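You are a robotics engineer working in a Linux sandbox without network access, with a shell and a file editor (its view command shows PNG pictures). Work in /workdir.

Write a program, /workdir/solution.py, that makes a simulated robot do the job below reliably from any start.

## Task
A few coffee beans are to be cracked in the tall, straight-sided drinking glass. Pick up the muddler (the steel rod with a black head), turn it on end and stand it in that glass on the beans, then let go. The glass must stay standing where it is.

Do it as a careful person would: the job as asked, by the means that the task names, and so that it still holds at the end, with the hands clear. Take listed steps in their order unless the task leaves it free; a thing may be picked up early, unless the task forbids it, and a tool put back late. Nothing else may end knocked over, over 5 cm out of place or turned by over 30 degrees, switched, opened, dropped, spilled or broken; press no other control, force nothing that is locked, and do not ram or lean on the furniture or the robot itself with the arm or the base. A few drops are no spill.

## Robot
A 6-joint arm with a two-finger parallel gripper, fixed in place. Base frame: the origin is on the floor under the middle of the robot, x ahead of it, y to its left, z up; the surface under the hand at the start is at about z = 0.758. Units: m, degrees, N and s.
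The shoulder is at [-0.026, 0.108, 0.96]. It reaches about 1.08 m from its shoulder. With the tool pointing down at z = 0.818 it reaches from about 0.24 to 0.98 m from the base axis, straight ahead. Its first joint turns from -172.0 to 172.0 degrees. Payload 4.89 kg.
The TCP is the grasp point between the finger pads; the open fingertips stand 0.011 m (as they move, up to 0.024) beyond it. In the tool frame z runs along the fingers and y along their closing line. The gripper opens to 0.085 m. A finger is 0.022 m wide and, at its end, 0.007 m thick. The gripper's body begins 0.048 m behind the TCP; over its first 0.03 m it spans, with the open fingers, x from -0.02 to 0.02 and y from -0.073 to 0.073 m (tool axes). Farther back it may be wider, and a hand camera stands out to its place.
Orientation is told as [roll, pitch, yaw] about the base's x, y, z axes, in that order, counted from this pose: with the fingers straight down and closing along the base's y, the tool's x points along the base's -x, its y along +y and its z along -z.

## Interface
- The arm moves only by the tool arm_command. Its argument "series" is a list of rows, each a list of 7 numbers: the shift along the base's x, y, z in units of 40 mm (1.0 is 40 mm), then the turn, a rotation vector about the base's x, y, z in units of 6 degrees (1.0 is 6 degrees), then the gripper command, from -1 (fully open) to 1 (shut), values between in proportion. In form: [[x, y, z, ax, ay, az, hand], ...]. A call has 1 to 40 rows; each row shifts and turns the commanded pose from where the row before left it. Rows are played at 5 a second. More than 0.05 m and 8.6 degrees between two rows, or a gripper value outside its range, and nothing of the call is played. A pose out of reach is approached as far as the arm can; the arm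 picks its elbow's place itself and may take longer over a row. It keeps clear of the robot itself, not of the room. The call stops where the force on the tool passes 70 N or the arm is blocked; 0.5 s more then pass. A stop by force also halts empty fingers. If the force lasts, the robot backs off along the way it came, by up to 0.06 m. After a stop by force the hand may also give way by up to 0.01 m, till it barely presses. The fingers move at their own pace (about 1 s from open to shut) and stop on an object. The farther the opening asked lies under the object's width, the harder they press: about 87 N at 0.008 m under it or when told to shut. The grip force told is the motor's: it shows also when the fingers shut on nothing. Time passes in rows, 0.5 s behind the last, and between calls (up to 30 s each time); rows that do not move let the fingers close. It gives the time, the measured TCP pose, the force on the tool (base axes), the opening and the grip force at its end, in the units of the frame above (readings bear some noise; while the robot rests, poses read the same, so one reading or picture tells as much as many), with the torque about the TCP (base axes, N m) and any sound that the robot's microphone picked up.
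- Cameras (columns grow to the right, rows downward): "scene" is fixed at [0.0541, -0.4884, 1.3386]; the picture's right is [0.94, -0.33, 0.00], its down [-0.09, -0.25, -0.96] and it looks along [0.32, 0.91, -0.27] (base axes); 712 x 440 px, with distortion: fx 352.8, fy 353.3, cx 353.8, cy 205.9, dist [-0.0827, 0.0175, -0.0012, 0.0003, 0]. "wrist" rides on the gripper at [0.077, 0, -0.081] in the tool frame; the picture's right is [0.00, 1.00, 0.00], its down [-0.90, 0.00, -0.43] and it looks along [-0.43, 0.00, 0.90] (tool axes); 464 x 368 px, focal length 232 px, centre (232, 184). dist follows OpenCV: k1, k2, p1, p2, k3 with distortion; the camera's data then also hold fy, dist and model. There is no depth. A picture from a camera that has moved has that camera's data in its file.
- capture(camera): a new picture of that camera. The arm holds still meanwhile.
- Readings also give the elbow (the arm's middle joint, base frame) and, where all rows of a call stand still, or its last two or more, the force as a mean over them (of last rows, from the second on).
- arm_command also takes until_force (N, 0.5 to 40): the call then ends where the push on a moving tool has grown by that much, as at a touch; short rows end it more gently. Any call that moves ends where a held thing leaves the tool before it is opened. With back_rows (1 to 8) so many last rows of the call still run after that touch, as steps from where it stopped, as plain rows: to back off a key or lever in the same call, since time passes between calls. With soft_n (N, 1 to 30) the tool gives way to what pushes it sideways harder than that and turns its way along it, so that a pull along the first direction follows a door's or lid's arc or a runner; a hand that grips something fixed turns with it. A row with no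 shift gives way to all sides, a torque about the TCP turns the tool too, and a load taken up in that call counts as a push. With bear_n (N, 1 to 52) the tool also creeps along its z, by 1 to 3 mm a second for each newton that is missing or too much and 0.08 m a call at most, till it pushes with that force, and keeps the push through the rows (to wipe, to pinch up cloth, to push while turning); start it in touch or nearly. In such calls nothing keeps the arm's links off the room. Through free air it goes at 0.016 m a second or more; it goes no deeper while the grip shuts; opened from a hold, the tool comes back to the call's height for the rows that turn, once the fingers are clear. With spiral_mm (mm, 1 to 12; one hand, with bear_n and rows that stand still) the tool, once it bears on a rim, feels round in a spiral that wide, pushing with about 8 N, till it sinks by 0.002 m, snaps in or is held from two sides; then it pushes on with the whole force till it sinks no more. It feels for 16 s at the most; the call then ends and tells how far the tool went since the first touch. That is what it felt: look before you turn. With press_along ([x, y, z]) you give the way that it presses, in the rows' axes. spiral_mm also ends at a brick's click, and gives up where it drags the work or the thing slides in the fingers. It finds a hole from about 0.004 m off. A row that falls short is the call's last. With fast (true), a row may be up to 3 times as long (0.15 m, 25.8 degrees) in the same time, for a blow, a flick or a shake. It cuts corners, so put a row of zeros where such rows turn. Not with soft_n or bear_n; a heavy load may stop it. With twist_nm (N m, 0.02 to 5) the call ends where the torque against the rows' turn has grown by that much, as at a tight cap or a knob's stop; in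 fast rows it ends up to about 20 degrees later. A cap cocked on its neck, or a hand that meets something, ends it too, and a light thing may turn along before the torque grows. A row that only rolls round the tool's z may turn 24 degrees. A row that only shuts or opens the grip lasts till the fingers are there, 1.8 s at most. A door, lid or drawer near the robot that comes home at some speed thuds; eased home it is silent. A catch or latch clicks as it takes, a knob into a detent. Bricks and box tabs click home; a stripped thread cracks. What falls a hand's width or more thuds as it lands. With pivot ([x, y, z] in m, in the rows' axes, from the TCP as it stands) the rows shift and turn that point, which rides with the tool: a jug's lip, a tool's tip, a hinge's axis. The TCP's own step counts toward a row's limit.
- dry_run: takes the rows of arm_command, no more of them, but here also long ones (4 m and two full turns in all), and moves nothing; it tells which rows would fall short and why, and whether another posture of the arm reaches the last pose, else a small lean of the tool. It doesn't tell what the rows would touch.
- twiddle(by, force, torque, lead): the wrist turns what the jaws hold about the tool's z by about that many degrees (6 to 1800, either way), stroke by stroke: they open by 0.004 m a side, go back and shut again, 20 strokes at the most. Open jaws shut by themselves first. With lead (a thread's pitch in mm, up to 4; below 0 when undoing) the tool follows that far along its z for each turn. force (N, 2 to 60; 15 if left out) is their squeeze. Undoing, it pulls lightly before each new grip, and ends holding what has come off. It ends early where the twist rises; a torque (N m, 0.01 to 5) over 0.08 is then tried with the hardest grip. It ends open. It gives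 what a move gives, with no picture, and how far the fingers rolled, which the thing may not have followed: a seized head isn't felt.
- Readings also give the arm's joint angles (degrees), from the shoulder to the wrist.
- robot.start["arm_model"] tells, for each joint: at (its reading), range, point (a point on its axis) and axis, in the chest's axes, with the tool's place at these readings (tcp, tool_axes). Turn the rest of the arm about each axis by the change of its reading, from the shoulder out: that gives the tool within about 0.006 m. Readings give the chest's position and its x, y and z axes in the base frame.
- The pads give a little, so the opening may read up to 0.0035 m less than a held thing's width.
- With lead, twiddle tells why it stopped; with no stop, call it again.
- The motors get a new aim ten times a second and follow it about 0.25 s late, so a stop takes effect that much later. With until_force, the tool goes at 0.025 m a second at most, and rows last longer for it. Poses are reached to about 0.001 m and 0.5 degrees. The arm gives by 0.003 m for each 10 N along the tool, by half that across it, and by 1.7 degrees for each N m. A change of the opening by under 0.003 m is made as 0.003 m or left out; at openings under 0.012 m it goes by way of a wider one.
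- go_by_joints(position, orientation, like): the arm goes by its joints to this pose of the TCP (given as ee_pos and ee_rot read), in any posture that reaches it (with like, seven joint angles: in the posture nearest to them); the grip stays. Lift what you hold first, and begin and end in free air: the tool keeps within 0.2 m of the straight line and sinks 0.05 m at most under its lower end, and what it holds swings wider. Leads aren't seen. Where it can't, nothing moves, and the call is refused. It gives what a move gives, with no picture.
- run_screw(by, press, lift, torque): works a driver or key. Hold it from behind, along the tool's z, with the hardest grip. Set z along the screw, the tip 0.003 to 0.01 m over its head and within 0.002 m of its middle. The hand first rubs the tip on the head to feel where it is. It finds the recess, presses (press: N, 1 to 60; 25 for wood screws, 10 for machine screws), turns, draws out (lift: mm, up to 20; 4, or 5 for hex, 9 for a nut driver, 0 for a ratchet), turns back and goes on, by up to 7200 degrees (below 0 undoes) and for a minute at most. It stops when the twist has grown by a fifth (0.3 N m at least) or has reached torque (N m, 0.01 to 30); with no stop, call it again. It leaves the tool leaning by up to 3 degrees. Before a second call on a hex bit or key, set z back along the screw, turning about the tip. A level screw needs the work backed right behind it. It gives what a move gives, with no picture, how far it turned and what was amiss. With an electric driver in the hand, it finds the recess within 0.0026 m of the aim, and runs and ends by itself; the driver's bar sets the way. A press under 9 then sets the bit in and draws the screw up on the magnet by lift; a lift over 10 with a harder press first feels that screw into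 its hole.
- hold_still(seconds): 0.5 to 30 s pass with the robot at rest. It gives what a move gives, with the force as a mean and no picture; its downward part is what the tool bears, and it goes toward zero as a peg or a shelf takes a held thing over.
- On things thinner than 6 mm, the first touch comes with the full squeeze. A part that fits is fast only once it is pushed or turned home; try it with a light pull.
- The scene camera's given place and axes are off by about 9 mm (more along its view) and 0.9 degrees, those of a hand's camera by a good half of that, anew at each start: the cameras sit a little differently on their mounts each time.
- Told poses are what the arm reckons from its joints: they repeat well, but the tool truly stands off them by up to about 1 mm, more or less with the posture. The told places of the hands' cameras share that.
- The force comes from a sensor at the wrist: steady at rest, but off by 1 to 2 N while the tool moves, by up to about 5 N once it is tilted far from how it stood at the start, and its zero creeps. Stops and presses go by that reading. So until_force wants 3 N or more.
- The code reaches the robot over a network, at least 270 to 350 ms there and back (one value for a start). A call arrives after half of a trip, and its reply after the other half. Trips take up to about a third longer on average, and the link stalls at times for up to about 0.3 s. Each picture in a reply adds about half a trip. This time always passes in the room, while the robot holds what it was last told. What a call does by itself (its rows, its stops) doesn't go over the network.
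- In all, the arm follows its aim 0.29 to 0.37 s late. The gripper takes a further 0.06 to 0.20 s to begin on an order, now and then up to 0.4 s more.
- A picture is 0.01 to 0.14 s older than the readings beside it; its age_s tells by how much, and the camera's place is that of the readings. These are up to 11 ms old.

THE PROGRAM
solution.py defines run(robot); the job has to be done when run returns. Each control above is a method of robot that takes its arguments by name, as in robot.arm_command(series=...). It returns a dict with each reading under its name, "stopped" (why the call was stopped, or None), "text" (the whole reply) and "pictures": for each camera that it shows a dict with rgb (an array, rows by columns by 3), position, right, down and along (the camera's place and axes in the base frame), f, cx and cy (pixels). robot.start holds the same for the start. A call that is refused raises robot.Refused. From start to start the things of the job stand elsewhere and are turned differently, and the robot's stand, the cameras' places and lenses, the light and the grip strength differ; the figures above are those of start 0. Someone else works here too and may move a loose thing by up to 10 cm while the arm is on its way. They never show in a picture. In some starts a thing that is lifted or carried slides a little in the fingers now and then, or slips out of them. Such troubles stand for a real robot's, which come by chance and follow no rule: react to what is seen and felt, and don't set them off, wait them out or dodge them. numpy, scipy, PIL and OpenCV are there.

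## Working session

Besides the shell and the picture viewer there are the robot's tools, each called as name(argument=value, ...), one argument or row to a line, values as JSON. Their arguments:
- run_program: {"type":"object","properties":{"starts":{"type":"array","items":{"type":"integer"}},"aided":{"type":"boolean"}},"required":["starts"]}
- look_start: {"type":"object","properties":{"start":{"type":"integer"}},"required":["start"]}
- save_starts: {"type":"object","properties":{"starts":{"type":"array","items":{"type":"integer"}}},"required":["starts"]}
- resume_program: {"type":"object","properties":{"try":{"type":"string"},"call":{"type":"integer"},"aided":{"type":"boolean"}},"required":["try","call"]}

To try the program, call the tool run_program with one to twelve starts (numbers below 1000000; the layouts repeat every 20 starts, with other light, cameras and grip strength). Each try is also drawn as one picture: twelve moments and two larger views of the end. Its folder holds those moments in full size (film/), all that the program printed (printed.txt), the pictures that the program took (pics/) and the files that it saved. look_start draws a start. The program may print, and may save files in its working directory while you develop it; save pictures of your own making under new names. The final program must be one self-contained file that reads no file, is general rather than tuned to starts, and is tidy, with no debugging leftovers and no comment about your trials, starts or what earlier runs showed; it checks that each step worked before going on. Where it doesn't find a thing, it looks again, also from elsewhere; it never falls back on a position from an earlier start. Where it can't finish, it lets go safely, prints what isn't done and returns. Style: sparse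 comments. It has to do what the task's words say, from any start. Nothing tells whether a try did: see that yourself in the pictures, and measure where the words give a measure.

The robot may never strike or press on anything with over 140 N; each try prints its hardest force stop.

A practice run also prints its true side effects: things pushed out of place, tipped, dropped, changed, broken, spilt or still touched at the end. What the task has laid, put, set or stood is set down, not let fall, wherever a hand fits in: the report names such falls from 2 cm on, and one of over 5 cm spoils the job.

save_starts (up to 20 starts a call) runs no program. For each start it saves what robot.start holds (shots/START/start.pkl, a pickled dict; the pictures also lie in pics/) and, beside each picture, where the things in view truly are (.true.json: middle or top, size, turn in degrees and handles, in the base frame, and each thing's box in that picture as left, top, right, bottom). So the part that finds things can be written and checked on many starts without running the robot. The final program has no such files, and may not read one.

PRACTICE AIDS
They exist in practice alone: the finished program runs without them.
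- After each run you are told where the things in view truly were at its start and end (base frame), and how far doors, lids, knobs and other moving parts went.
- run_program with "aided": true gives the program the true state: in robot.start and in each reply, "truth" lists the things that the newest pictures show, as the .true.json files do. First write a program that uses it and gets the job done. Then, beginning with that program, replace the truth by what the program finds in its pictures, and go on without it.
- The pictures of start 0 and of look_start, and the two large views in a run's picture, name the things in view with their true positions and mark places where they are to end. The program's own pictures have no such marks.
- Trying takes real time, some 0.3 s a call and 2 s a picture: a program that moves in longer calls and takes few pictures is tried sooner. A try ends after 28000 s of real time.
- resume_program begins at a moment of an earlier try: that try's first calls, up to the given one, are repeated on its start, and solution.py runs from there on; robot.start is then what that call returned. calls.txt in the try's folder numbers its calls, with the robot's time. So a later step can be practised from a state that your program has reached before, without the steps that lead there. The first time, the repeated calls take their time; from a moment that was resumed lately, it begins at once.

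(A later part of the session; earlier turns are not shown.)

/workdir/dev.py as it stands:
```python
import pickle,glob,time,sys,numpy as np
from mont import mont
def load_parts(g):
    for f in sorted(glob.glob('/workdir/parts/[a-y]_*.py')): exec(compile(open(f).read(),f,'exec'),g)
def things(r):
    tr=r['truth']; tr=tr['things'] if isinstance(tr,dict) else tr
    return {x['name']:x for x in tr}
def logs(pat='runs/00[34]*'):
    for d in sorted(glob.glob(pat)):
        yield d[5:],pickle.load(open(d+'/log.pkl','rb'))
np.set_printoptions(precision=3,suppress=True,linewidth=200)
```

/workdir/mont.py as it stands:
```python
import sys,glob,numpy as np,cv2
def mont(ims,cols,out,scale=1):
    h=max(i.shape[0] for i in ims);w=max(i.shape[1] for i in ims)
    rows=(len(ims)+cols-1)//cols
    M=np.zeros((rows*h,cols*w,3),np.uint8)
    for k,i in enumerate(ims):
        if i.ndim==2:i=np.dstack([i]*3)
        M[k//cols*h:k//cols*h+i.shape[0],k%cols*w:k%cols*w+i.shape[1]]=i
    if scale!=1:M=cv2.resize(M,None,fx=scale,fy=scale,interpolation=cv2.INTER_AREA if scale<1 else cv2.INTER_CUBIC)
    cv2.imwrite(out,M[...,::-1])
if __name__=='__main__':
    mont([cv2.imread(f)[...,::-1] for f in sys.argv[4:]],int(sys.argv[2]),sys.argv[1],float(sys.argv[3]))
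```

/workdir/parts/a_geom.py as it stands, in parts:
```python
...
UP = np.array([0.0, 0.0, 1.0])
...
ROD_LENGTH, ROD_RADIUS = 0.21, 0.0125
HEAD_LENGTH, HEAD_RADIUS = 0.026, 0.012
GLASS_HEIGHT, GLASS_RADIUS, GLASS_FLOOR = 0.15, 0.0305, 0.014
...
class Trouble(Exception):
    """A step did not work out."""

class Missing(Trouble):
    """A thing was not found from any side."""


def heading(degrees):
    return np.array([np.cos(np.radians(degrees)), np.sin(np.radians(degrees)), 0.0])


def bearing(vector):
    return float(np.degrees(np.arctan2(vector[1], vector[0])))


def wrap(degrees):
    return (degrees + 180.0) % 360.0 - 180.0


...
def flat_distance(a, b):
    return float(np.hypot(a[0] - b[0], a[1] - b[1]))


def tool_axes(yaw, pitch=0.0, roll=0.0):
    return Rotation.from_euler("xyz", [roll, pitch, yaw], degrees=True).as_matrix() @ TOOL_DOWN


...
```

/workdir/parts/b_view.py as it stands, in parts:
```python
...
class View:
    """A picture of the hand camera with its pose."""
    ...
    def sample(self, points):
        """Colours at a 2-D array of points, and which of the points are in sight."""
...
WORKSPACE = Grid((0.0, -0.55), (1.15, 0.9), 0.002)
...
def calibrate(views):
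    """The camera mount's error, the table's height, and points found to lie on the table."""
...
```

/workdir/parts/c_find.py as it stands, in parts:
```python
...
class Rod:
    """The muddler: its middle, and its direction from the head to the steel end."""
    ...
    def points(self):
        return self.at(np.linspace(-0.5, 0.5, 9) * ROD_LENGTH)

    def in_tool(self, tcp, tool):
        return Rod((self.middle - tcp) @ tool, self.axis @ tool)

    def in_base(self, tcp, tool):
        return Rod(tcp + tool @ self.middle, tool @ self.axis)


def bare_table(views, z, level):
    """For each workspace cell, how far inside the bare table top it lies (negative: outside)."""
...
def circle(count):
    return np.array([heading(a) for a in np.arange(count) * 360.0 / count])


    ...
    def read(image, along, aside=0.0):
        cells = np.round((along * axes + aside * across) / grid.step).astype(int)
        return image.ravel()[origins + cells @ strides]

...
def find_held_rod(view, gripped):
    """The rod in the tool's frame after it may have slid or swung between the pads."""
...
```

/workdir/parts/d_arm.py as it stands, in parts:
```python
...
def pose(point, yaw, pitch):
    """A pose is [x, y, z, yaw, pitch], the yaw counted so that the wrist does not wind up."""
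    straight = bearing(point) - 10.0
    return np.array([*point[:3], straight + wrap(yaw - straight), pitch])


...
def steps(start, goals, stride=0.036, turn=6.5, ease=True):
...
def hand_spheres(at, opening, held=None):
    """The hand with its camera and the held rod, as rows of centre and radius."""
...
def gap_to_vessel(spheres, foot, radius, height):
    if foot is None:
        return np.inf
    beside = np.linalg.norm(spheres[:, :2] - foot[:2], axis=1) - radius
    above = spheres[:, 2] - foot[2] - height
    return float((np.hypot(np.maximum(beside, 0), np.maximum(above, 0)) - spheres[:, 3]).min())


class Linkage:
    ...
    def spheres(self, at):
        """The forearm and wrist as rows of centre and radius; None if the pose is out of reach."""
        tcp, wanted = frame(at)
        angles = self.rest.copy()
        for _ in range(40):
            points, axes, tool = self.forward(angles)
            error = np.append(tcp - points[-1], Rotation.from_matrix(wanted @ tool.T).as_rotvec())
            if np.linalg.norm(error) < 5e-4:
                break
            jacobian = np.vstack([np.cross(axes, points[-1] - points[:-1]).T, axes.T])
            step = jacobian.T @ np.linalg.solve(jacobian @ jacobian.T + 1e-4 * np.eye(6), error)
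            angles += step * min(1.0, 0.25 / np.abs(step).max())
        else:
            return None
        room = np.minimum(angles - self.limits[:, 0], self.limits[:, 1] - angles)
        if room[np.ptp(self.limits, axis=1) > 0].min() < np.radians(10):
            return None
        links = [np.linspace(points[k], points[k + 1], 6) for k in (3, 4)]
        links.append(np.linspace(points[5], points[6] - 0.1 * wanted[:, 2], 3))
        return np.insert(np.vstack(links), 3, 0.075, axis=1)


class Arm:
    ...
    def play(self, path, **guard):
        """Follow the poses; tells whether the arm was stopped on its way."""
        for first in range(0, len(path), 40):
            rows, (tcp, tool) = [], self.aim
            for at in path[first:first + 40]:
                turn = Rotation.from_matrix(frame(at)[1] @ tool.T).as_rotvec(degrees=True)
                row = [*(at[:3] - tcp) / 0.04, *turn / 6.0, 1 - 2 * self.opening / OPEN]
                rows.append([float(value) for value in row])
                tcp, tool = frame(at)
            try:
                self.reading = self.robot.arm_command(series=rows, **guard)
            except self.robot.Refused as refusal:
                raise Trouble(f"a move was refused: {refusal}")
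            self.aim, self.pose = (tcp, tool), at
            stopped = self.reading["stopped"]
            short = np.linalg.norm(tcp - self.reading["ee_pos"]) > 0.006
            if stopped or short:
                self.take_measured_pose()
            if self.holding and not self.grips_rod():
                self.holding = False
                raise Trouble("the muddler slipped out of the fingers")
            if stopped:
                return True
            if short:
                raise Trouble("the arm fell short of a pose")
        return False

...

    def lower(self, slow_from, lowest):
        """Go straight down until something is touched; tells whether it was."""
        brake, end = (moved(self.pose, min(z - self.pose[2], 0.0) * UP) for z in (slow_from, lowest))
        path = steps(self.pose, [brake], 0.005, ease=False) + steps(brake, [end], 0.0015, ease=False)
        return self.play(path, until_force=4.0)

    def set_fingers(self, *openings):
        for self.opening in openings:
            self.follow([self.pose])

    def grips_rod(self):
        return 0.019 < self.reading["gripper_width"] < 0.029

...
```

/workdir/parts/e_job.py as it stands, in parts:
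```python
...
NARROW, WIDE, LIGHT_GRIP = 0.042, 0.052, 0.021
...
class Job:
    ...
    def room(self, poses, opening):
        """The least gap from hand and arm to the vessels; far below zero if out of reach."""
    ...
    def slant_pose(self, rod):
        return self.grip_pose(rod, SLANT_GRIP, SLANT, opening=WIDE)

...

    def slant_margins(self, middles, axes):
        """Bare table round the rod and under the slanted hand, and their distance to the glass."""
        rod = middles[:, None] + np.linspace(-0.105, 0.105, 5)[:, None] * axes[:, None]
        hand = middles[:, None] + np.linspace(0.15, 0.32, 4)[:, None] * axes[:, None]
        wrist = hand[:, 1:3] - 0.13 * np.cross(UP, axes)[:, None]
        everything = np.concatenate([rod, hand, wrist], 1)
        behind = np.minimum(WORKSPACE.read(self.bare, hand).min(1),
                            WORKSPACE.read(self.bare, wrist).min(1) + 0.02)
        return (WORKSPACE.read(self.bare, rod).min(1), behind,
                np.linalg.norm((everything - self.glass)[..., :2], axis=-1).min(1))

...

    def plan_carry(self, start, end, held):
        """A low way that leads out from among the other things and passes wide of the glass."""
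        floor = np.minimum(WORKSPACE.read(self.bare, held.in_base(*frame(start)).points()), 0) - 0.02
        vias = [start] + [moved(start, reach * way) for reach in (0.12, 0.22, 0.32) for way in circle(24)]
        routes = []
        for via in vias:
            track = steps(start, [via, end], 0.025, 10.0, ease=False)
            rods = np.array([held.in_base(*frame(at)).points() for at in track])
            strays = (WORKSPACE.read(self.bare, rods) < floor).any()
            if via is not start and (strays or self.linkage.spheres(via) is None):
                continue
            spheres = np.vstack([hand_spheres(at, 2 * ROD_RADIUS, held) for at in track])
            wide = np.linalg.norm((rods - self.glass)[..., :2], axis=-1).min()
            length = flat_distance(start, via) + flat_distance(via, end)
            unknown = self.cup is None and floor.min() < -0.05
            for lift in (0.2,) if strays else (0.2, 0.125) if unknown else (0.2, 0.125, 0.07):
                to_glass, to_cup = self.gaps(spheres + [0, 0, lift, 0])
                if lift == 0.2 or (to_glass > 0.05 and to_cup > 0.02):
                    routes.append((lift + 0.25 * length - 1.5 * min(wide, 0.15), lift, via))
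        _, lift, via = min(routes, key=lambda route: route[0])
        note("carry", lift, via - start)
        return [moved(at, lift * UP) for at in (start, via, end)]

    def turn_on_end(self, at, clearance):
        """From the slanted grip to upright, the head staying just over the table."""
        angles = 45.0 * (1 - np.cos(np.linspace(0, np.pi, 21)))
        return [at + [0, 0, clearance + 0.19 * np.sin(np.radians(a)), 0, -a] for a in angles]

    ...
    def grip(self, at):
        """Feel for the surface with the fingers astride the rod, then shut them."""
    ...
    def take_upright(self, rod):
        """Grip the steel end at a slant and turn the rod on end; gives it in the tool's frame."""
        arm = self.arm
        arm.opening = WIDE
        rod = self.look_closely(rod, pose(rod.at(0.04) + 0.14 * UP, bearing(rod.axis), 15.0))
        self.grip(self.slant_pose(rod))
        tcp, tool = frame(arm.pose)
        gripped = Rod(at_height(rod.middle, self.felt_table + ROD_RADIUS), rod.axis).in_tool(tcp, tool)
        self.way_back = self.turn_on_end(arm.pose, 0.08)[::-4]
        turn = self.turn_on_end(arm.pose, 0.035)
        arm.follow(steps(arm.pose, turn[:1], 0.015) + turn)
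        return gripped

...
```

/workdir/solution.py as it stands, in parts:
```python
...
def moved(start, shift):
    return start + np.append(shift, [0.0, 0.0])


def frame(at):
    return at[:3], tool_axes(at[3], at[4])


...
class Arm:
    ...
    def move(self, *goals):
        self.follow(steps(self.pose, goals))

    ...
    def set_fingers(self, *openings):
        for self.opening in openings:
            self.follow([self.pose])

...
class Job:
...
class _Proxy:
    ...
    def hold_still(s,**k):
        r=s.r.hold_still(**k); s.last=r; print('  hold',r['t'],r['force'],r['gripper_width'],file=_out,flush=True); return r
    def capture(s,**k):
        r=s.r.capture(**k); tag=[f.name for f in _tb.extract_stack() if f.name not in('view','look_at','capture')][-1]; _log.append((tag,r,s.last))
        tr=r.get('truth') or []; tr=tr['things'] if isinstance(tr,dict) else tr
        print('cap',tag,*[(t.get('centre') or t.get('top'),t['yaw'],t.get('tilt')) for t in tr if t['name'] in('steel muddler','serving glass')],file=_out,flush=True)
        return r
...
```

```bash
cd /workdir; echo 18; grep -m1 spot runs/006_start18/trace.txt; grep -m2 -B4 touch runs/006_start18/trace.txt | tail -5 | cut -c1-150; echo 10; grep -m1 spot runs/006_start10/trace.txt; grep touch runs/006_start10/trace.txt | xargs; tail -5 runs/006_start10/trace.txt | cut -c1-260; echo 6; grep -m4 -A2 'cap aim' runs/006_start6/trace.txt | grep -v cap | xargs; echo 14; tail -14 runs/006_start14/trace.txt | cut -c1-120; python3 - <<'EOF'
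from dev import *
load_parts(globals())
ims=[]
for n,L in logs('runs/006_start1[08]'):
    V=[View(r['pictures']['wrist'],s) for t,r,s in L if t=='survey'][:6]
    m,z,lv=calibrate(V); B=bare_table(V,z,lv)
    P=WORKSPACE.points(z);S=[v.sample(P) for v in V]
    M=(sum(c*s[...,None] for c,s in S)/np.maximum(1,sum(s*1 for c,s in S))[...,None]).astype(np.uint8)
    for p in lv: cv2.circle(M,tuple(int(x) for x in ((p[:2]-WORKSPACE.low)/.002)[::-1]),1,(0,255,0),-1)
    M[np.abs(B)<.003]=255
    ims.append(cv2.resize(M[::-1,::-1],(464,368),interpolation=cv2.INTER_AREA))
L=next(logs('runs/006_start6'))[1]
ims+=[r['pictures']['wrist']['rgb'] for t,r,s in L if t=='aim_over_glass'][:2]
mont(ims,4,'v/a.png')
EOF
```

```text
18
spot [0.58  0.11  0.764] -18.0603 0.1335 -0.0002 0.2337
cap look_closely ([0.582, 0.109, 0.764], -109.0, 90) ([0.687, 0.32, 0.766], 128.0, None)
rod 0.8895 [0.5712 0.1122 0.764 ]
  move 9 75.7 [0.6496, 0.0848, 0.827] [-0.1, 59.8, -18.6] [1.2, 0.4, -0.4] 0.0525 0.0  
  move 23 79.4 [0.6532, 0.089, 0.8097] [0.5, 57.7, -18.0] [1.7, 0.5, -0.3] 0.0525 0.1 stopped in row 10: the arm was blocked (hand on something outsid
touch 0.0378
10
spot [0.56 0.17 0.78] -21.2357 0.1361 -0.0066 0.215
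touch -0.0002 touch 0.0402 touch 0.0394 touch 0.0373 touch 0.0357 touch 0.0355 touch 0.0342 touch 0.032 touch 0.0293 touch 0.0281 touch 0.0193 touch 0.0176
touch 0.0176
  move 1 334.3 [0.6286, 0.1406, 0.8074] [-0.3, 60.2, -21.7] [-1.0, 0.2, 1.5] 0.0519 0.4  {'the wrist leant on something, up to 13 N': '', 'hardest press of base, trunk or arm so far': '81 N', 'stops so far': 11}
  move 1 336.6 [0.629, 0.1408, 0.8064] [-0.2, 60.0, -21.6] [-0.8, 0.3, 1.6] 0.0192 93.6  {'the wrist leant on something, up to 14 N': '', 'hardest press of base, trunk or arm so far': '81 N', 'stops so far': 11}
  move 26 342.8 [0.6282, 0.14, 1.0306] [0.0, -29.6, -21.7] [-0.1, -0.2, -2.0] 0.0189 93.6  {'the wrist leant on something, up to 5 N': '', 'hardest press of base, trunk or arm so far': '81 N', 'stops so far': 11}
  move 1 344.6 [0.6279, 0.141, 1.0566] [0.0, -29.6, -21.7] [0.1, -0.3, -0.5] 0.0417 0.1  {'hardest press of base, trunk or arm so far': '81 N', 'stops so far': 11}
6
glass [0.859 0.104 0.7679] 0.6074 0.668 held -1.4897 [9. 0.] 0.7197 -- glass [0.8585 0.103 0.7679] 0.6024 0.6257 held -2.5783 [15. -0.5] 0.5056 -- glass [0.859 0.104 0.7679] 0.5347 0.6718 held -1.547 [8. 0.] 0.6896 -- glass [0.8585 0.103 0.7679] 0.5414 0.6239 held -2.6356 [15. 0.] 0.5036
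14
  move 13 95.9 [0.5837, 0.2534, 1.0618] [0.1, -27.8, 25.7] [-0.7, -0.8, -0.4] 0.0241 31.1  
cap centre_in_rim ([0.589, 0.256, 0.989], -141.0, 2) ([0.593, 0.256, 0.772], 118.0, None)
rim [0.593  0.256  0.7576] 0.709
held -1.6043 [ 5. -1.] 0.6608
  move 1 97.6 [0.5841, 0.2534, 1.0581] [0.0, -28.3, 25.7] [-0.9, -0.9, -0.3] 0.0241 30.8  
  move 40 105.5 [0.5837, 0.2536, 0.9529] [0.0, -28.3, 25.7] [-0.8, -0.9, 1.0] 0.0241 30.6 stopped in row 35: the force o
floor -0.005
  move 1 107.4 [0.5838, 0.2537, 0.9521] [0.0, -28.3, 25.7] [-0.8, -1.1, 0.8] 0.0297 0.0  
  move 1 109.4 [0.5838, 0.2537, 0.9521] [0.0, -28.3, 25.7] [-1.0, -1.0, 0.8] 0.0851 0.2  
  move 5 111.4 [0.5452, 0.2342, 1.0319] [0.0, -28.4, 25.7] [-0.6, -1.0, 0.7] 0.0851 0.0  
  move 4 113.1 [0.5031, 0.212, 1.0472] [0.0, -28.5, 25.2] [-0.9, -0.8, 0.6] 0.0851 0.0  
cap is_done ([0.596, 0.239, 0.878], -140.0, 11) ([0.59, 0.249, 0.772], 118.0, None)
done [0.59   0.249  0.7576] 0.6894
stands 0.7934
```

View /workdir/v/a.png

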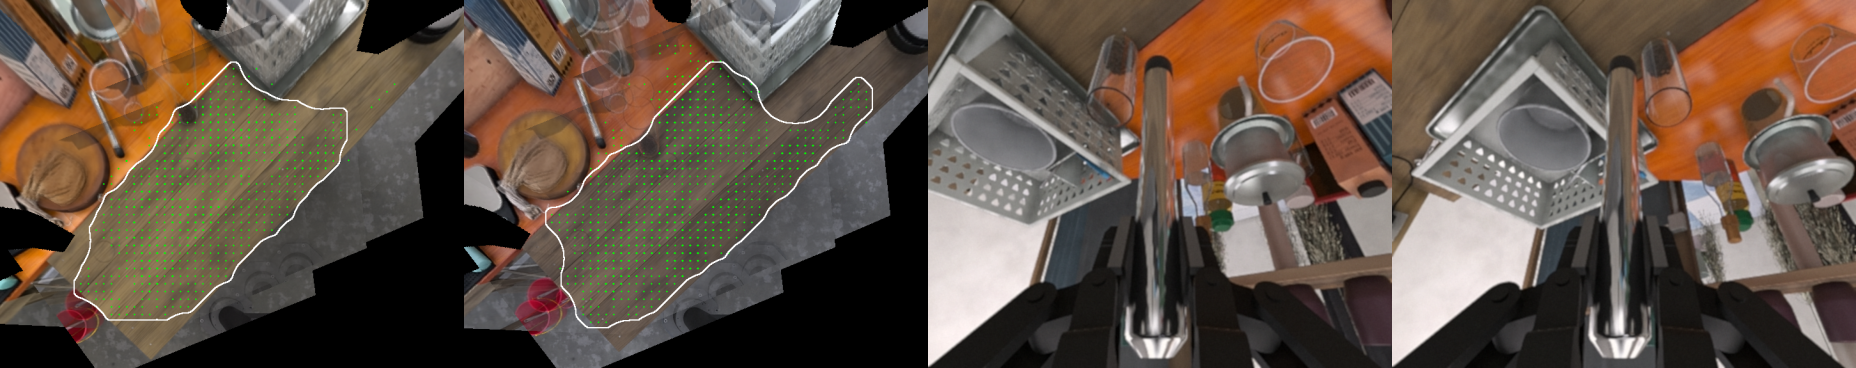

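```bash
cd /workdir; grep -m8 '^rim' runs/006_start6/trace.txt | xargs; grep -E '^(cap|spot)' runs/006_start14/trace.txt | tail -10 | cut -c1-110; python3 - <<'EOF'
from dev import *
L=next(logs('runs/006_start18'))[1]
L=next(logs('runs/006_start6'))[1]
ims=[r['pictures']['wrist']['rgb'][:184,116:348] for t,r,s in L if t=='centre_in_rim'][:1]
L=next(logs('runs/006_start14'))[1]
ims+=[r['pictures']['wrist']['rgb'][:184,116:348] for t,r,s in L if t=='centre_in_rim']
ims+=[r['pictures']['wrist']['rgb'][30:214,116:348] for t,r,s in L if t=='is_done']
mont(ims,4,'v/a.png',1.6)
for n,L in logs('runs/00[56]*'):
    N=[r for t,r,s in L if t=='note']
    g=np.array(things([r for t,r,s in L if t=='confirm_glass'][0])['tall glass']['centre'])
    print(n,'z%.0f'%(1000*([r for r in N if r[0]=='table'][0][2]-g[2]+.075)),[(np.round(1000*(r[1]-g)[:2]).tolist(),round(float(r[2]),2)) for r in N if r[0]=='rim'][:2],[round(float(r[1]),3) for r in N if r[0] in('floor','stands')],max(s['finger_force'] for t,r,s in L if s))
EOF
```

```text
rim [0.86 0.104 0.7679] 0.2183 rim [0.8595 0.104 0.7679] 0.2295 rim [0.859 0.104 0.7679] 0.1866 rim [0.8595 0.104 0.7679] 0.1424 rim [0.8595 0.104 0.7679] 0.175 rim [0.86 0.104 0.7679] 0.2073 rim [0.859 0.104 0.7679] 0.1735 rim [0.8595 0.104 0.7679] 0.2036
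cap confirm_rod ([0.776, 0.508, 0.771], -65.0, 90) ([0.593, 0.256, 0.772], 118.0, None)
spot [0.38   0.31   0.7701] 74.0906 0.0887 -0.0041 0.2193
cap look_closely ([0.776, 0.508, 0.771], -65.0, 90) ([0.593, 0.256, 0.772], 118.0, None)
cap confirm_glass ([0.38, 0.311, 0.771], -16.0, 90) ([0.593, 0.256, 0.772], 118.0, None)
cap confirm_rod ([0.38, 0.311, 0.771], -16.0, 90) ([0.593, 0.256, 0.772], 118.0, None)
cap look_closely ([0.38, 0.311, 0.771], -16.0, 90) ([0.593, 0.256, 0.772], 118.0, None)
cap aim_over_glass ([0.487, 0.277, 1.066], -141.0, 0) ([0.593, 0.256, 0.772], 118.0, None)
cap centre_in_rim ([0.591, 0.256, 1.055], -141.0, 1) ([0.593, 0.256, 0.772], 118.0, None)
cap centre_in_rim ([0.589, 0.256, 0.989], -141.0, 2) ([0.593, 0.256, 0.772], 118.0, None)
cap is_done ([0.596, 0.239, 0.878], -140.0, 11) ([0.59, 0.249, 0.772], 118.0, None)
005_start13 z1 [([-2.0, -1.0], 0.51), ([-2.0, 0.0], 0.74)] [-0.014, 0.903] 46.9
005_start15 z4 [([-5.0, -2.0], 0.65), ([-5.0, -2.0], 0.78)] [-0.008, 0.893] 77.1
006_start10 z0 [] [] 0.5
006_start12 z1 [([-0.0, -0.0], 0.56), ([-0.0, -0.0], 0.72)] [-0.007, 0.886] 24.1
006_start14 z-0 [([0.0, 0.0], 0.4), ([0.0, 0.0], 0.71)] [-0.005, 0.793] 31.1
006_start16 z-0 [([-2.0, 0.0], 0.4), ([-2.0, 0.0], 0.42)] [-0.008, 0.855] 21.8
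006_start17 z0 [([-1.0, 0.0], 0.6), ([-1.0, 0.0], 0.61)] [-0.006, 0.834] 46.0
006_start18 z-0 [([-0.0, -0.0], 0.26), ([-0.0, -0.0], 0.34)] [0.014, 0.013, 0.838] 21.6
006_start19 z-0 [([-2.0, -0.0], 0.61), ([-2.0, -0.0], 0.71)] [-0.009, 0.766] 95.6
006_start20 z1 [([-2.0, -0.0], 0.5), ([-2.0, -0.0], 0.65)] [-0.009, 0.902] 76.0
006_start23 z1 [([-2.0, -1.0], 0.56), ([-2.0, -1.0], 0.76)] [-0.019, 0.731] 33.3
006_start24 z0 [([-2.0, -1.0], 0.67), ([-1.0, -1.0], 0.69)] [-0.009, 0.888] 93.8
006_start29 z1 [([-3.0, -1.0], 0.45), ([-2.0, -1.0], 0.7)] [-0.011, 0.924] 32.0
006_start6 z-0 [([1.0, 0.0], 0.22), ([0.0, 0.0], 0.23)] [] 97.4
```

View /workdir/v/a.png

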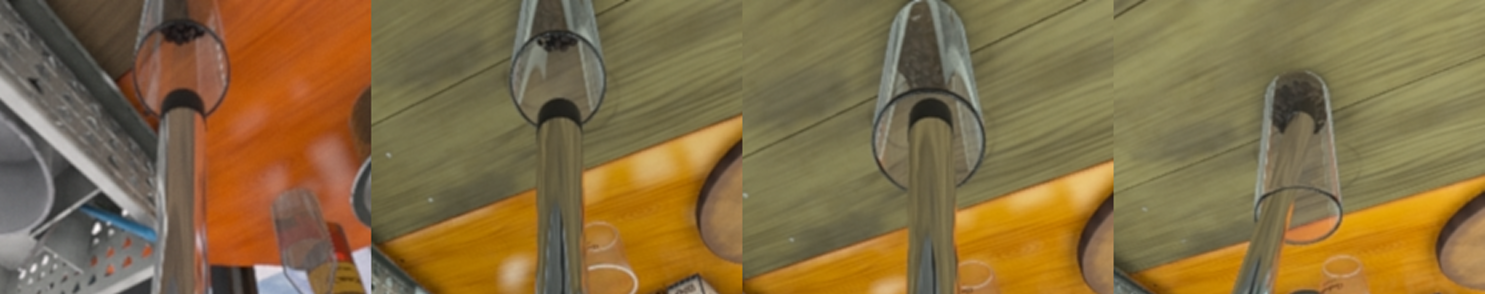

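```bash
cd /workdir; tail -9 runs/006_start14/calls.txt | xargs; cat parts/[a-y]_*.py > base.py; cat > exp1.py <<'EOF'

def note(*a): pass
def run(robot):
    j=Job(robot); a=j.arm
    def show(tag):
        r=robot.capture(camera='wrist'); tr=r['truth']; tr=tr['things'] if isinstance(tr,dict) else tr
        print(tag,a.reading['t'],a.reading['force'],*[(t['centre'],t['yaw'],t['tilt'],t['foot_top_z'][0]) for t in tr if t['name'] in('steel muddler','tall glass')])
    show('down'); a.set_fingers(.03); show('30'); a.set_fingers(.085); show('85')
    a.move(moved(a.pose, -0.09 * frame(a.pose)[1][:, 2])); show('back')
    for k in range(4): a.reading=robot.hold_still(seconds=3); show('wait')
EOF
cat base.py exp1.py > solution.py
```

```text
43 95.9 s arm_command 44 96.2 s capture 45 97.6 s arm_command 46 105.5 s arm_command 47 107.4 s arm_command 48 109.4 s arm_command 49 111.4 s arm_command 50 113.1 s arm_command 51 113.5 s capture
```

resume_program(
  try="runs/006_start14",
  call=46,
  aided=true,
)

```text
start 14: the program ran to its end; ended at 131 s after 15 calls; force stops 0; side effects: none; picture: runs/007_start14/film.png
truly, at the start (base frame, m): steel muddler middle [0.776, 0.508, 0.771], turned -65.0 degrees; serving glass top [0.593, 0.256, 0.772], turned 118.0 degrees; tall glass middle [0.593, 0.256, 0.833], turned 118.0 degrees; drawstring middle [0.48, 0.638, 0.766]
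truly, at the end (base frame, m): steel muddler middle [0.601, 0.241, 0.878], turned -139.0 degrees; serving glass top [0.592, 0.248, 0.772], turned 118.0 degrees; tall glass middle [0.592, 0.248, 0.833], turned 118.0 degrees; clear plastic cup middle [0.827, 0.434, 0.808], turned -22.0 degrees
truly, parts that move: tare button slides from 0 (shut) to 1 (open) mm: -0 at the start, -0 to -0 on the way, -0 at the end
down 105.5 [-0.8, -0.9, 1.0] ([0.59, 0.256, 0.881], -141.0, 2, 0.775) ([0.589, 0.25, 0.833], 118.0, 0, 0.758)
30 107.9 [-0.7, -0.6, 0.3] ([0.601, 0.258, 0.88], -139.0, 8, 0.774) ([0.59, 0.25, 0.833], 118.0, 0, 0.758)
85 110.4 [-0.9, -0.7, 0.2] ([0.601, 0.258, 0.88], -139.0, 8, 0.774) ([0.59, 0.25, 0.833], 118.0, 0, 0.758)
back 112.8 [-0.7, -0.9, 0.3] ([0.598, 0.24, 0.879], -140.0, 11, 0.774) ([0.591, 0.249, 0.833], 118.0, 0, 0.758)
wait 117.1 [-0.7, -0.7, 0.9] ([0.601, 0.242, 0.879], -139.0, 11, 0.773) ([0.591, 0.249, 0.833], 118.0, 0, 0.758)
wait 121.5 [-1.3, -1.2, 0.7] ([0.601, 0.241, 0.878], -139.0, 11, 0.773) ([0.592, 0.248, 0.833], 118.0, 0, 0.758)
wait 125.8 [-1.1, -0.7, 0.7] ([0.601, 0.241, 0.878], -139.0, 11, 0.772) ([0.592, 0.248, 0.833], 118.0, 0, 0.758)
wait 130.1 [-1.1, -0.8, 0.6] ([0.601, 0.241, 0.878], -139.0, 11, 0.772) ([0.592, 0.248, 0.833], 118.0, 0, 0.758)
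```

```bash
cd /workdir; cat > ed.py <<'EOF'
def sub(f,old,new):
    p='/workdir/parts/'+f; s=open(p).read(); assert s.count(old)==1,(f,old,s.count(old)); open(p,'w').write(s.replace(old,new))
def span(f,a,b,new):
    p='/workdir/parts/'+f; s=open(p).read(); i=s.index(a); j=s.index(b,i) if b else len(s); open(p,'w').write(s[:i]+new+s[j:])
EOF
python3 - <<'EOF'
from ed import *
sub('a_geom.py','0.026, 0.012','0.024, 0.012')
sub('a_geom.py','class Missing(Trouble):','''class Blocked(Trouble):
    """The arm met something that was not known to be there."""


class Missing(Trouble):''')
sub('c_find.py','> 0.11\n','> 0.12\n')
sub('d_arm.py','3, 0.075, axis=1','3, 0.065, axis=1')
sub('d_arm.py','''            if self.holding and not self.grips_rod():''','''            if self.holding and self.reading["gripper_width"] < 0.012:''')
sub('d_arm.py','''            if stopped:
                return True
''','''            if stopped and "blocked" in stopped:
                raise Blocked("the arm met something")
            if stopped:
                return True
''')
span('d_arm.py','    def lower(','    def set_fingers','''    def lower(self, slow_from, lowest, force=4.0, creep=0.0015):
        """Go straight down until something is touched; tells whether it was."""
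        brake, end = (moved(self.pose, min(z - self.pose[2], 0.0) * UP) for z in (slow_from, lowest))
        path = steps(self.pose, [brake], 0.005, ease=False) + steps(brake, [end], creep, ease=False)
        return self.play(path, until_force=force)

''')
sub('d_arm.py','0.019 < self','0.021 < self')
span('e_job.py','    def slant_margins','    def plan_carry','''    def slant_spheres(self, rod):
        """The parts of hand and arm that come low over the table in the slanted grip."""
        at = self.slant_pose(rod)
        links = self.linkage.spheres(at)
        if links is None or (links[:, 2] - links[:, 3]).min() < self.table + 0.05:
            return None
        spheres = np.vstack([links, hand_spheres(at, WIDE)])
        return spheres[spheres[:, 2] - spheres[:, 3] < self.table + 0.19]

    def slant_margins(self, points, spheres):
        """Bare table round the rod and round the low parts, and the gap from both to the glass."""
        around = WORKSPACE.read(self.bare, points).min()
        behind = (WORKSPACE.read(self.bare, spheres) - spheres[:, 3]).min()
        both = np.vstack([spheres, np.insert(points, 3, 0.05, axis=1)])
        return around, behind, gap_to_vessel(both, self.glass, GLASS_RADIUS, np.inf)

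    def can_slant(self, rod, spare=0.0):
        skew = abs(wrap(bearing(rod.axis) - bearing(rod.middle - self.linkage.base)))
        spheres = self.slant_spheres(rod) if skew < 90 else None
        if spheres is None:
            return False
        around, behind, glass = self.slant_margins(rod.points(), spheres)
        if around < 4 * spare - 0.02 or behind < spare or glass < 0.025 + spare:
            return False
        return self.room(self.turn_on_end(self.slant_pose(rod), 0.03)[::5], WIDE) > 0.02 + spare

    def plan_spot(self, rod):
        """Where and how to lay the rod so that it can be taken at a slant."""
        base, options = self.linkage.base, []
        for distance in np.arange(0.34, 0.61, 0.02):
            for skew in range(-80, 81, 10):
                ahead = Rod(base + [distance, 0.0, self.table + ROD_RADIUS], heading(skew))
                spheres = self.slant_spheres(ahead)
                for towards in () if spheres is None else range(-12, 70, 3):
                    turn = Rotation.from_euler("z", towards, degrees=True).as_matrix()
                    spot = Rod(ahead.middle - base, ahead.axis).in_base(base, turn)
                    turned = np.column_stack([base + (spheres[:, :3] - base) @ turn.T, spheres[:, 3]])
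                    around, behind, glass = self.slant_margins(spot.points(), turned)
                    merit = (3 * min(around, 0.06) + 0.5 * min(around, 0.13)
                             + 3 * min(behind, 0.03) + 0.7 * min(behind, 0.06)
                             + 2 * min(glass, 0.07) + 0.5 * min(glass, 0.13) - 0.0001 * abs(skew)
                             - 0.06 * flat_distance(spot.middle, rod.middle) + 0.01 * spot.axis @ rod.axis)
                    options.append((merit, spot))
        for _, spot in sorted(options, key=lambda option: -option[0])[:200]:
            if self.can_slant(spot, spare=0.015):
                note("spot", spot.middle, bearing(spot.axis), np.array(self.slant_margins(spot.points(), self.slant_spheres(spot))))
                return spot
        raise Trouble("there is no free spot to lay the muddler on")

''')
sub('e_job.py','''        self.grip(self.slant_pose(rod))
''','''        try:
            self.grip(self.slant_pose(rod))
        except Blocked:
            from_wrist = np.linalg.norm(WORKSPACE.xy - rod.at(0.33)[:2], axis=-1)
            self.bare = np.minimum(self.bare, from_wrist - 0.04)
            raise
''')
EOF
cat > t6.py <<'EOF'
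from dev import *
load_parts(globals())
N={}
def note(k,*a): N[k]=a
class R: pass
rng=np.random.default_rng(0)
for n,L in logs('runs/00[56]*'):
    V=[View(r['pictures']['wrist'],s) for t,r,s in L if t=='survey'][:6]
    m,z,lv=calibrate(V); R.start=L[0][1]; j=Job(R); j.table=j.felt_table=z; j.bare=bare_table(V,z,lv)
    g=np.array(things([r for t,r,s in L if t=='confirm_glass'][0])['tall glass']['centre']);g[2]=z
    T=things([r for t,r,s in L if t=='confirm_rod'][0])['steel muddler']; rod=Rod(np.array(T['centre']),heading(T['yaw']+90))
    o=[]
    for d in(0,.1*heading(rng.uniform(180,270))):
        j.glass=g+d;t=time.time()
        try: s=j.plan_spot(rod); o+=[j.glass[:2],s.middle[:2],round(N['spot'][1]),N['spot'][2],'|']
        except Trouble as e: o+=[j.glass[:2],'NONE']
    print(n[9:],*o,round(time.time()-t,1))
EOF
python3 t6.py
cat > t5.py <<'EOF'
from dev import *
load_parts(globals())
N={}
def note(k,*a): N[k]=a
D=[]
for n,L in logs('runs/00[56]*'):
    m=[r for t,r,s in L if t=='note' and r[0]=='table'][0][1]
    for t,r,s in [x for x in L if x[0] in('aim_over_glass','centre_in_rim')][:3]:
        v=View(r['pictures']['wrist'],s,m); D.append((v,(np.array(things(r)['steel muddler']['centre'])-v.tcp)@v.tool))
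G=Rod(np.array([0,0,.0125]),heading(0)).in_tool(np.array([.075,0,.0225]),tool_axes(0,60))
for HEAD_RADIUS in(.012,.0116,.0113):
  for HEAD_LENGTH in(.022,.024,.026):
    E=[]
    for v,c in D:
        h=find_held_rod(v,G)
        if h is None: continue
        e=1000*(h.middle-c);E.append([-e@G.axis,e@np.cross(G.axis,[0,1,0]),e[1],N['held'][2]])
    print(HEAD_RADIUS,HEAD_LENGTH,len(E),len(D),np.mean(E,0),np.std(E,0),np.min(E,0)[3].round(2))
EOF
python3 t5.py
```

```text
13 [0.656 0.243] [0.429 0.24 ] 113 [0.1   0.036 0.13 ] | [0.602 0.159] [0.387 0.264] 109 [0.08  0.027 0.101] | 0.8
15 [0.537 0.375] [0.47  0.209] -13 [0.112 0.06  0.096] | [0.446 0.334] [0.471 0.158] 1 [0.061 0.061 0.096] | 0.9
10 [0.788 0.313] [0.493 0.25 ] -30 [0.158 0.049 0.116] | [0.688 0.307] [0.488 0.218] 107 [0.115 0.053 0.137] | 0.8
12 [0.448 0.298] [0.433 0.143] -19 [0.083 0.059 0.071] | [0.348 0.295] [0.446 0.103] -15 [0.063 0.046 0.084] | 0.9
14 [0.593 0.256] [0.434 0.191] 107 [0.063 0.051 0.091] | [0.564 0.16 ] [0.545 0.353] -34 [0.117 0.022 0.046] | 0.9
16 [0.772 0.173] [0.387 0.404] -29 [0.133 0.073 0.069] | [0.758 0.074] [0.377 0.437] -26 [0.114 0.073 0.082] | 0.9
17 [ 0.793 -0.028] [0.489 0.165] 101 [0.141 0.06  0.217] | [ 0.735 -0.11 ] [0.489 0.165] 101 [0.141 0.06  0.203] | 0.8
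18 [0.687 0.32 ] [0.498 0.195] 104 [0.124 0.057 0.118] | [0.646 0.229] [0.48  0.187] 104 [0.105 0.06  0.09 ] | 0.8
19 [0.759 0.061] [0.517 0.203] 104 [0.126 0.038 0.14 ] | [ 0.693 -0.014] [0.517 0.203] 104 [0.126 0.038 0.11 ] | 0.8
20 [ 0.747 -0.039] [0.48  0.187] 104 [0.14  0.051 0.191] | [ 0.737 -0.138] [0.399 0.34 ] -35 [0.147 0.067 0.145] | 0.9
23 [0.492 0.33 ] [0.462 0.179] -16 [0.06  0.056 0.074] | [0.463 0.234] [0.545 0.353] -44 [0.123 0.049 0.062] | 0.8
24 [0.482 0.324] [0.471 0.158] -19 [0.086 0.062 0.081] | [0.382 0.324] [0.471 0.158] -9 [0.07  0.056 0.07 ] | 0.8
29 [0.843 0.18 ] [0.395 0.372] -32 [0.126 0.081 0.116] | [0.821 0.082] [0.395 0.372] -32 [0.126 0.081 0.131] | 0.8
6 [0.859 0.104] [0.399 0.339] -35 [0.135 0.068 0.142] | [0.759 0.099] [0.443 0.171] 104 [0.107 0.045 0.211] | 0.8
0.012 0.022 39 39 [-4.074  1.404  0.138  0.705] [5.002 4.154 0.782 0.076] 0.47
0.012 0.024 39 39 [2.178 0.254 0.138 0.667] [5.154 3.925 0.814 0.066] 0.49
0.012 0.026 39 39 [10.95  -1.868  0.061  0.643] [4.791 3.789 0.913 0.061] 0.51
0.0116 0.022 39 39 [-3.651  1.53   0.074  0.667] [4.94  4.336 0.835 0.065] 0.49
0.0116 0.024 39 39 [ 4.136 -0.158 -0.042  0.641] [4.345 4.024 0.978 0.062] 0.51
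0.0116 0.026 39 39 [12.697 -2.091  0.022  0.616] [5.141 3.993 1.001 0.065] 0.5
0.0113 0.022 39 39 [-3.064  1.409 -0.08   0.649] [4.372 4.411 0.908 0.06 ] 0.52
0.0113 0.024 39 39 [ 4.908 -0.201 -0.08   0.622] [4.182 4.014 1.019 0.065] 0.51
0.0113 0.026 39 39 [15.015 -2.58   0.292  0.603] [7.031 4.436 1.453 0.069] 0.49
```

```bash
cd /workdir && ls && wc -l parts/* && cat parts/a_geom.py parts/b_view.py
```

```text
__pycache__
aided0.py
base.py
build.sh
cal.pkl
dev.py
ed.py
exp1.py
mont.py
parts
pics
runs
shots
solution.py
start0
t1.py
t2.py
t3.py
t4.py
t5.py
t6.py
v
   73 parts/a_geom.py
  170 parts/b_view.py
  269 parts/c_find.py
  157 parts/d_arm.py
  465 parts/e_job.py
   25 parts/z_dev.py
 1159 total
"""Stand the muddler, head down, in the tall glass.

The muddler is lifted out from between its neighbours and laid on bare table. There it is taken
again at a slant by its steel end, so that the fingers stay above the rim and the hand camera sees
both the head and the glass. It is then turned on end, lowered until it touches, and let go.
"""
import cv2
import numpy as np
from scipy import ndimage
from scipy.optimize import least_squares
from scipy.spatial.transform import Rotation

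UP = np.array([0.0, 0.0, 1.0])
TOOL_DOWN = np.diag([-1.0, 1.0, -1.0])
OPEN = 0.085
NOMINAL_TABLE = 0.758

ROD_LENGTH, ROD_RADIUS = 0.21, 0.0125
HEAD_LENGTH, HEAD_RADIUS = 0.024, 0.012
GLASS_HEIGHT, GLASS_RADIUS, GLASS_FLOOR = 0.15, 0.0305, 0.014
CUP_HEIGHT, CUP_RADIUS = 0.098, 0.044


class Trouble(Exception):
    """A step did not work out."""


class Blocked(Trouble):
    """The arm met something that was not known to be there."""


class Missing(Trouble):
    """A thing was not found from any side."""


def heading(degrees):
    return np.array([np.cos(np.radians(degrees)), np.sin(np.radians(degrees)), 0.0])


def bearing(vector):
    return float(np.degrees(np.arctan2(vector[1], vector[0])))


def wrap(degrees):
    return (degrees + 180.0) % 360.0 - 180.0


def unit(vector):
    return vector / np.linalg.norm(vector, axis=-1, keepdims=True)


def at_height(point, z):
    return np.array([point[0], point[1], z])


def flat_distance(a, b):
    return float(np.hypot(a[0] - b[0], a[1] - b[1]))


def tool_axes(yaw, pitch=0.0, roll=0.0):
    return Rotation.from_euler("xyz", [roll, pitch, yaw], degrees=True).as_matrix() @ TOOL_DOWN


def tool_pose(reading):
    roll, pitch, yaw = reading["ee_rot"]
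    return np.array(reading["ee_pos"], float), tool_axes(yaw, pitch, roll)


def fingertip(opening):
    """How far the fingertips stand beyond the TCP."""
    return float(np.interp(opening, [0.02, 0.042, 0.06, OPEN], [0.024, 0.022, 0.019, 0.011]))


# ---------------------------------------------------------------- pictures

class View:
    """A picture of the hand camera with its pose."""

    def __init__(self, picture, reading, mount=np.zeros(6)):
        self.rgb = np.asarray(picture["rgb"]).astype(np.float32)
        self.told_position = np.array(picture["position"], float)
        self.told_axes = np.column_stack([picture[k] for k in ("right", "down", "along")])
        self.f = float(picture["f"])
        self.centre = np.array([picture["cx"], picture["cy"]], float) - 0.5
        self.tcp, self.tool = tool_pose(reading)
        self.opening = reading["gripper_width"]
        self.remount(mount)
        self.mask_fingers()

    def remount(self, mount):
        """Apply the mount's error: a turn and a shift in the camera's own axes."""
        self.axes = self.told_axes @ Rotation.from_rotvec(mount[:3]).as_matrix()
        self.position = self.told_position + self.told_axes @ mount[3:6]

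    def mask_fingers(self):
        half, tip = self.opening / 2, fingertip(self.opening)
        outline = np.array([[0.011, half, tip], [0.011, half + 0.008, tip],
                            [0.014, half + 0.022, tip - 0.035], [0.014, half + 0.04, tip - 0.045],
                            [0.02, 0.073, -0.05], [0.02, min(half, 0.012), -0.065],
                            [0.014, half - 0.002, tip - 0.045]])
        outline = np.vstack([outline, outline * [-1, 1, 1]])
        hidden = np.zeros(self.rgb.shape[:2], np.uint8)
        for side in (-1, 1):
            pixels = self.project(self.tcp + (outline * [1, side, 1]) @ self.tool.T)
            for part in ([0, 1, 2, 6], [2, 3, 4, 5, 6]):
                corners = pixels[part + [k + 7 for k in part]].astype(np.int32)
                cv2.fillConvexPoly(hidden, cv2.convexHull(corners), 1)
        self.free = shrink(hidden == 0, 5)

    def project(self, points):
        local = (points - self.position) @ self.axes
        return self.centre + self.f * local[..., :2] / np.maximum(local[..., 2:], 1e-3)

    def rays(self, pixels):
        flat = (pixels - self.centre) / self.f
        return np.concatenate([flat, np.ones_like(flat[..., :1])], -1) @ self.axes.T

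    def on_plane(self, pixels, z):
        rays = self.rays(pixels)
        return self.position + rays * (z - self.position[2]) / np.minimum(rays[..., 2:], -1e-3)

    def sample(self, points):
        """Colours at a 2-D array of points, and which of the points are in sight."""
        pixels = np.clip(self.project(points), -1e4, 1e4).astype(np.float32)
        colours = cv2.remap(self.rgb, pixels, None, cv2.INTER_LINEAR,
                            borderMode=cv2.BORDER_REPLICATE)
        seen = cv2.remap(self.free.astype(np.uint8), pixels, None, cv2.INTER_NEAREST)
        return colours, seen > 0


class Grid:
    """A level raster in the base frame; rows run along x and columns along y."""

    def __init__(self, low, high, step):
        self.low, self.step = np.array(low[:2], float), step
        self.xy = np.stack(np.meshgrid(np.arange(low[0], high[0], step),
                                       np.arange(low[1], high[1], step), indexing="ij"), -1)
        self.shape = self.xy.shape[:2]

    @classmethod
    def around(cls, point, reach, step):
        return cls(point[:2] - reach, point[:2] + reach, step)

    def points(self, z):
        return np.dstack([self.xy, np.full(self.shape, z)])

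    def read(self, values, points):
        cells = (points[..., :2] - self.low) / self.step
        return ndimage.map_coordinates(values, np.moveaxis(cells, -1, 0), order=1)


WORKSPACE = Grid((0.0, -0.55), (1.15, 0.9), 0.002)


def blur(image, sigma):
    return cv2.GaussianBlur(image, (0, 0), sigma)


def shrink(mask, cells):
    return cv2.erode(mask.astype(np.uint8), np.ones((2 * cells + 1,) * 2, np.uint8)) > 0


def log_grey(colours):
    return np.log(colours.mean(-1) + 12.0)


def match_surface(views, z):
    """Pixel pairs between the views, found by matching patches of their top-down images."""
    points, half, slack = WORKSPACE.points(z), 12, 12
    layers = []
    for view in views:
        colours, seen = view.sample(points)
        grey = log_grey(colours)
        near = np.linalg.norm(points - view.position, axis=-1) < 0.7
        layers.append((blur(grey, 0.8) - blur(grey, 5), shrink(seen & near, half + 4)))
    pairs, reach = [], half + slack
    for i, (first, first_seen) in enumerate(layers):
        for j, (second, second_seen) in enumerate(layers[:i]):
            found = []
            for r in range(reach, WORKSPACE.shape[0] - reach - 1, 12):
                for c in range(reach, WORKSPACE.shape[1] - reach - 1, 12):
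                    if not (first_seen[r, c] and second_seen[r, c]):
                        continue
                    fit = cv2.matchTemplate(
                        second[r - reach:r + reach + 1, c - reach:c + reach + 1],
                        first[r - half:r + half + 1, c - half:c + half + 1], cv2.TM_CCOEFF_NORMED)
                    peak = subcell_peak(fit)
                    if peak is not None and fit.max() > 0.6:
                        shift = at_height((peak - slack) * WORKSPACE.step, 0.0)
                        found.append((points[r, c], points[r, c] + shift))
            if found:
                a, b = np.array(found).transpose(1, 0, 2)
                pairs.append((views[i], views[i].project(a), views[j], views[j].project(b)))
    return pairs


def subcell_peak(values):
    r, c = np.unravel_index(values.argmax(), values.shape)
    if not (0 < r < values.shape[0] - 1 and 0 < c < values.shape[1] - 1):
        return None
    v = values[r - 1:r + 2, c - 1:c + 2].astype(float)
    slope = np.array([v[2, 1] - v[0, 1], v[1, 2] - v[1, 0]]) / 2
    mixed = (v[2, 2] + v[0, 0] - v[0, 2] - v[2, 0]) / 4
    bend = np.array([[v[2, 1] + v[0, 1] - 2 * v[1, 1], mixed],
                     [mixed, v[1, 2] + v[1, 0] - 2 * v[1, 1]]])
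    if np.linalg.eigvalsh(bend)[1] > -0.005:
        return None
    return np.array([r, c]) - np.clip(np.linalg.solve(bend, slope), -1, 1)


def calibrate(views):
    """The camera mount's error, the table's height, and points found to lie on the table."""
    spread = np.array([0.008] * 3 + [0.004, 0.004, 0.005, 0.05])
    fit = np.zeros(7)

    def spots(scaled):
        for view in views:
            view.remount(scaled * spread)
        z = NOMINAL_TABLE + scaled[6] * spread[6]
        return (np.vstack([a.on_plane(pa, z) for a, pa, _, _ in pairs]),
                np.vstack([b.on_plane(pb, z) for _, _, b, pb in pairs]))

    def misfit(scaled, noise):
        a, b = spots(scaled)
        gaps = (a - b)[:, :2] / noise
        size = np.sum(gaps ** 2, 1, keepdims=True) + 1e-12
        return np.concatenate([(gaps * np.sqrt(np.log1p(size) / size)).ravel(), scaled])

    for _ in range(2):
        pairs = match_surface(views, NOMINAL_TABLE + fit[6] * spread[6])
        if not pairs:
            return None
        for noise in (0.004, 0.001):
            fit = least_squares(misfit, fit, args=(noise,), max_nfev=30).x
        a, b = spots(fit)
        for view in views:
            view.mask_fingers()
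    level = a[np.linalg.norm(a - b, axis=1) < 0.002]
    if len(level) < 40:
        return None
    return (fit * spread)[:6], NOMINAL_TABLE + fit[6] * spread[6], level
```

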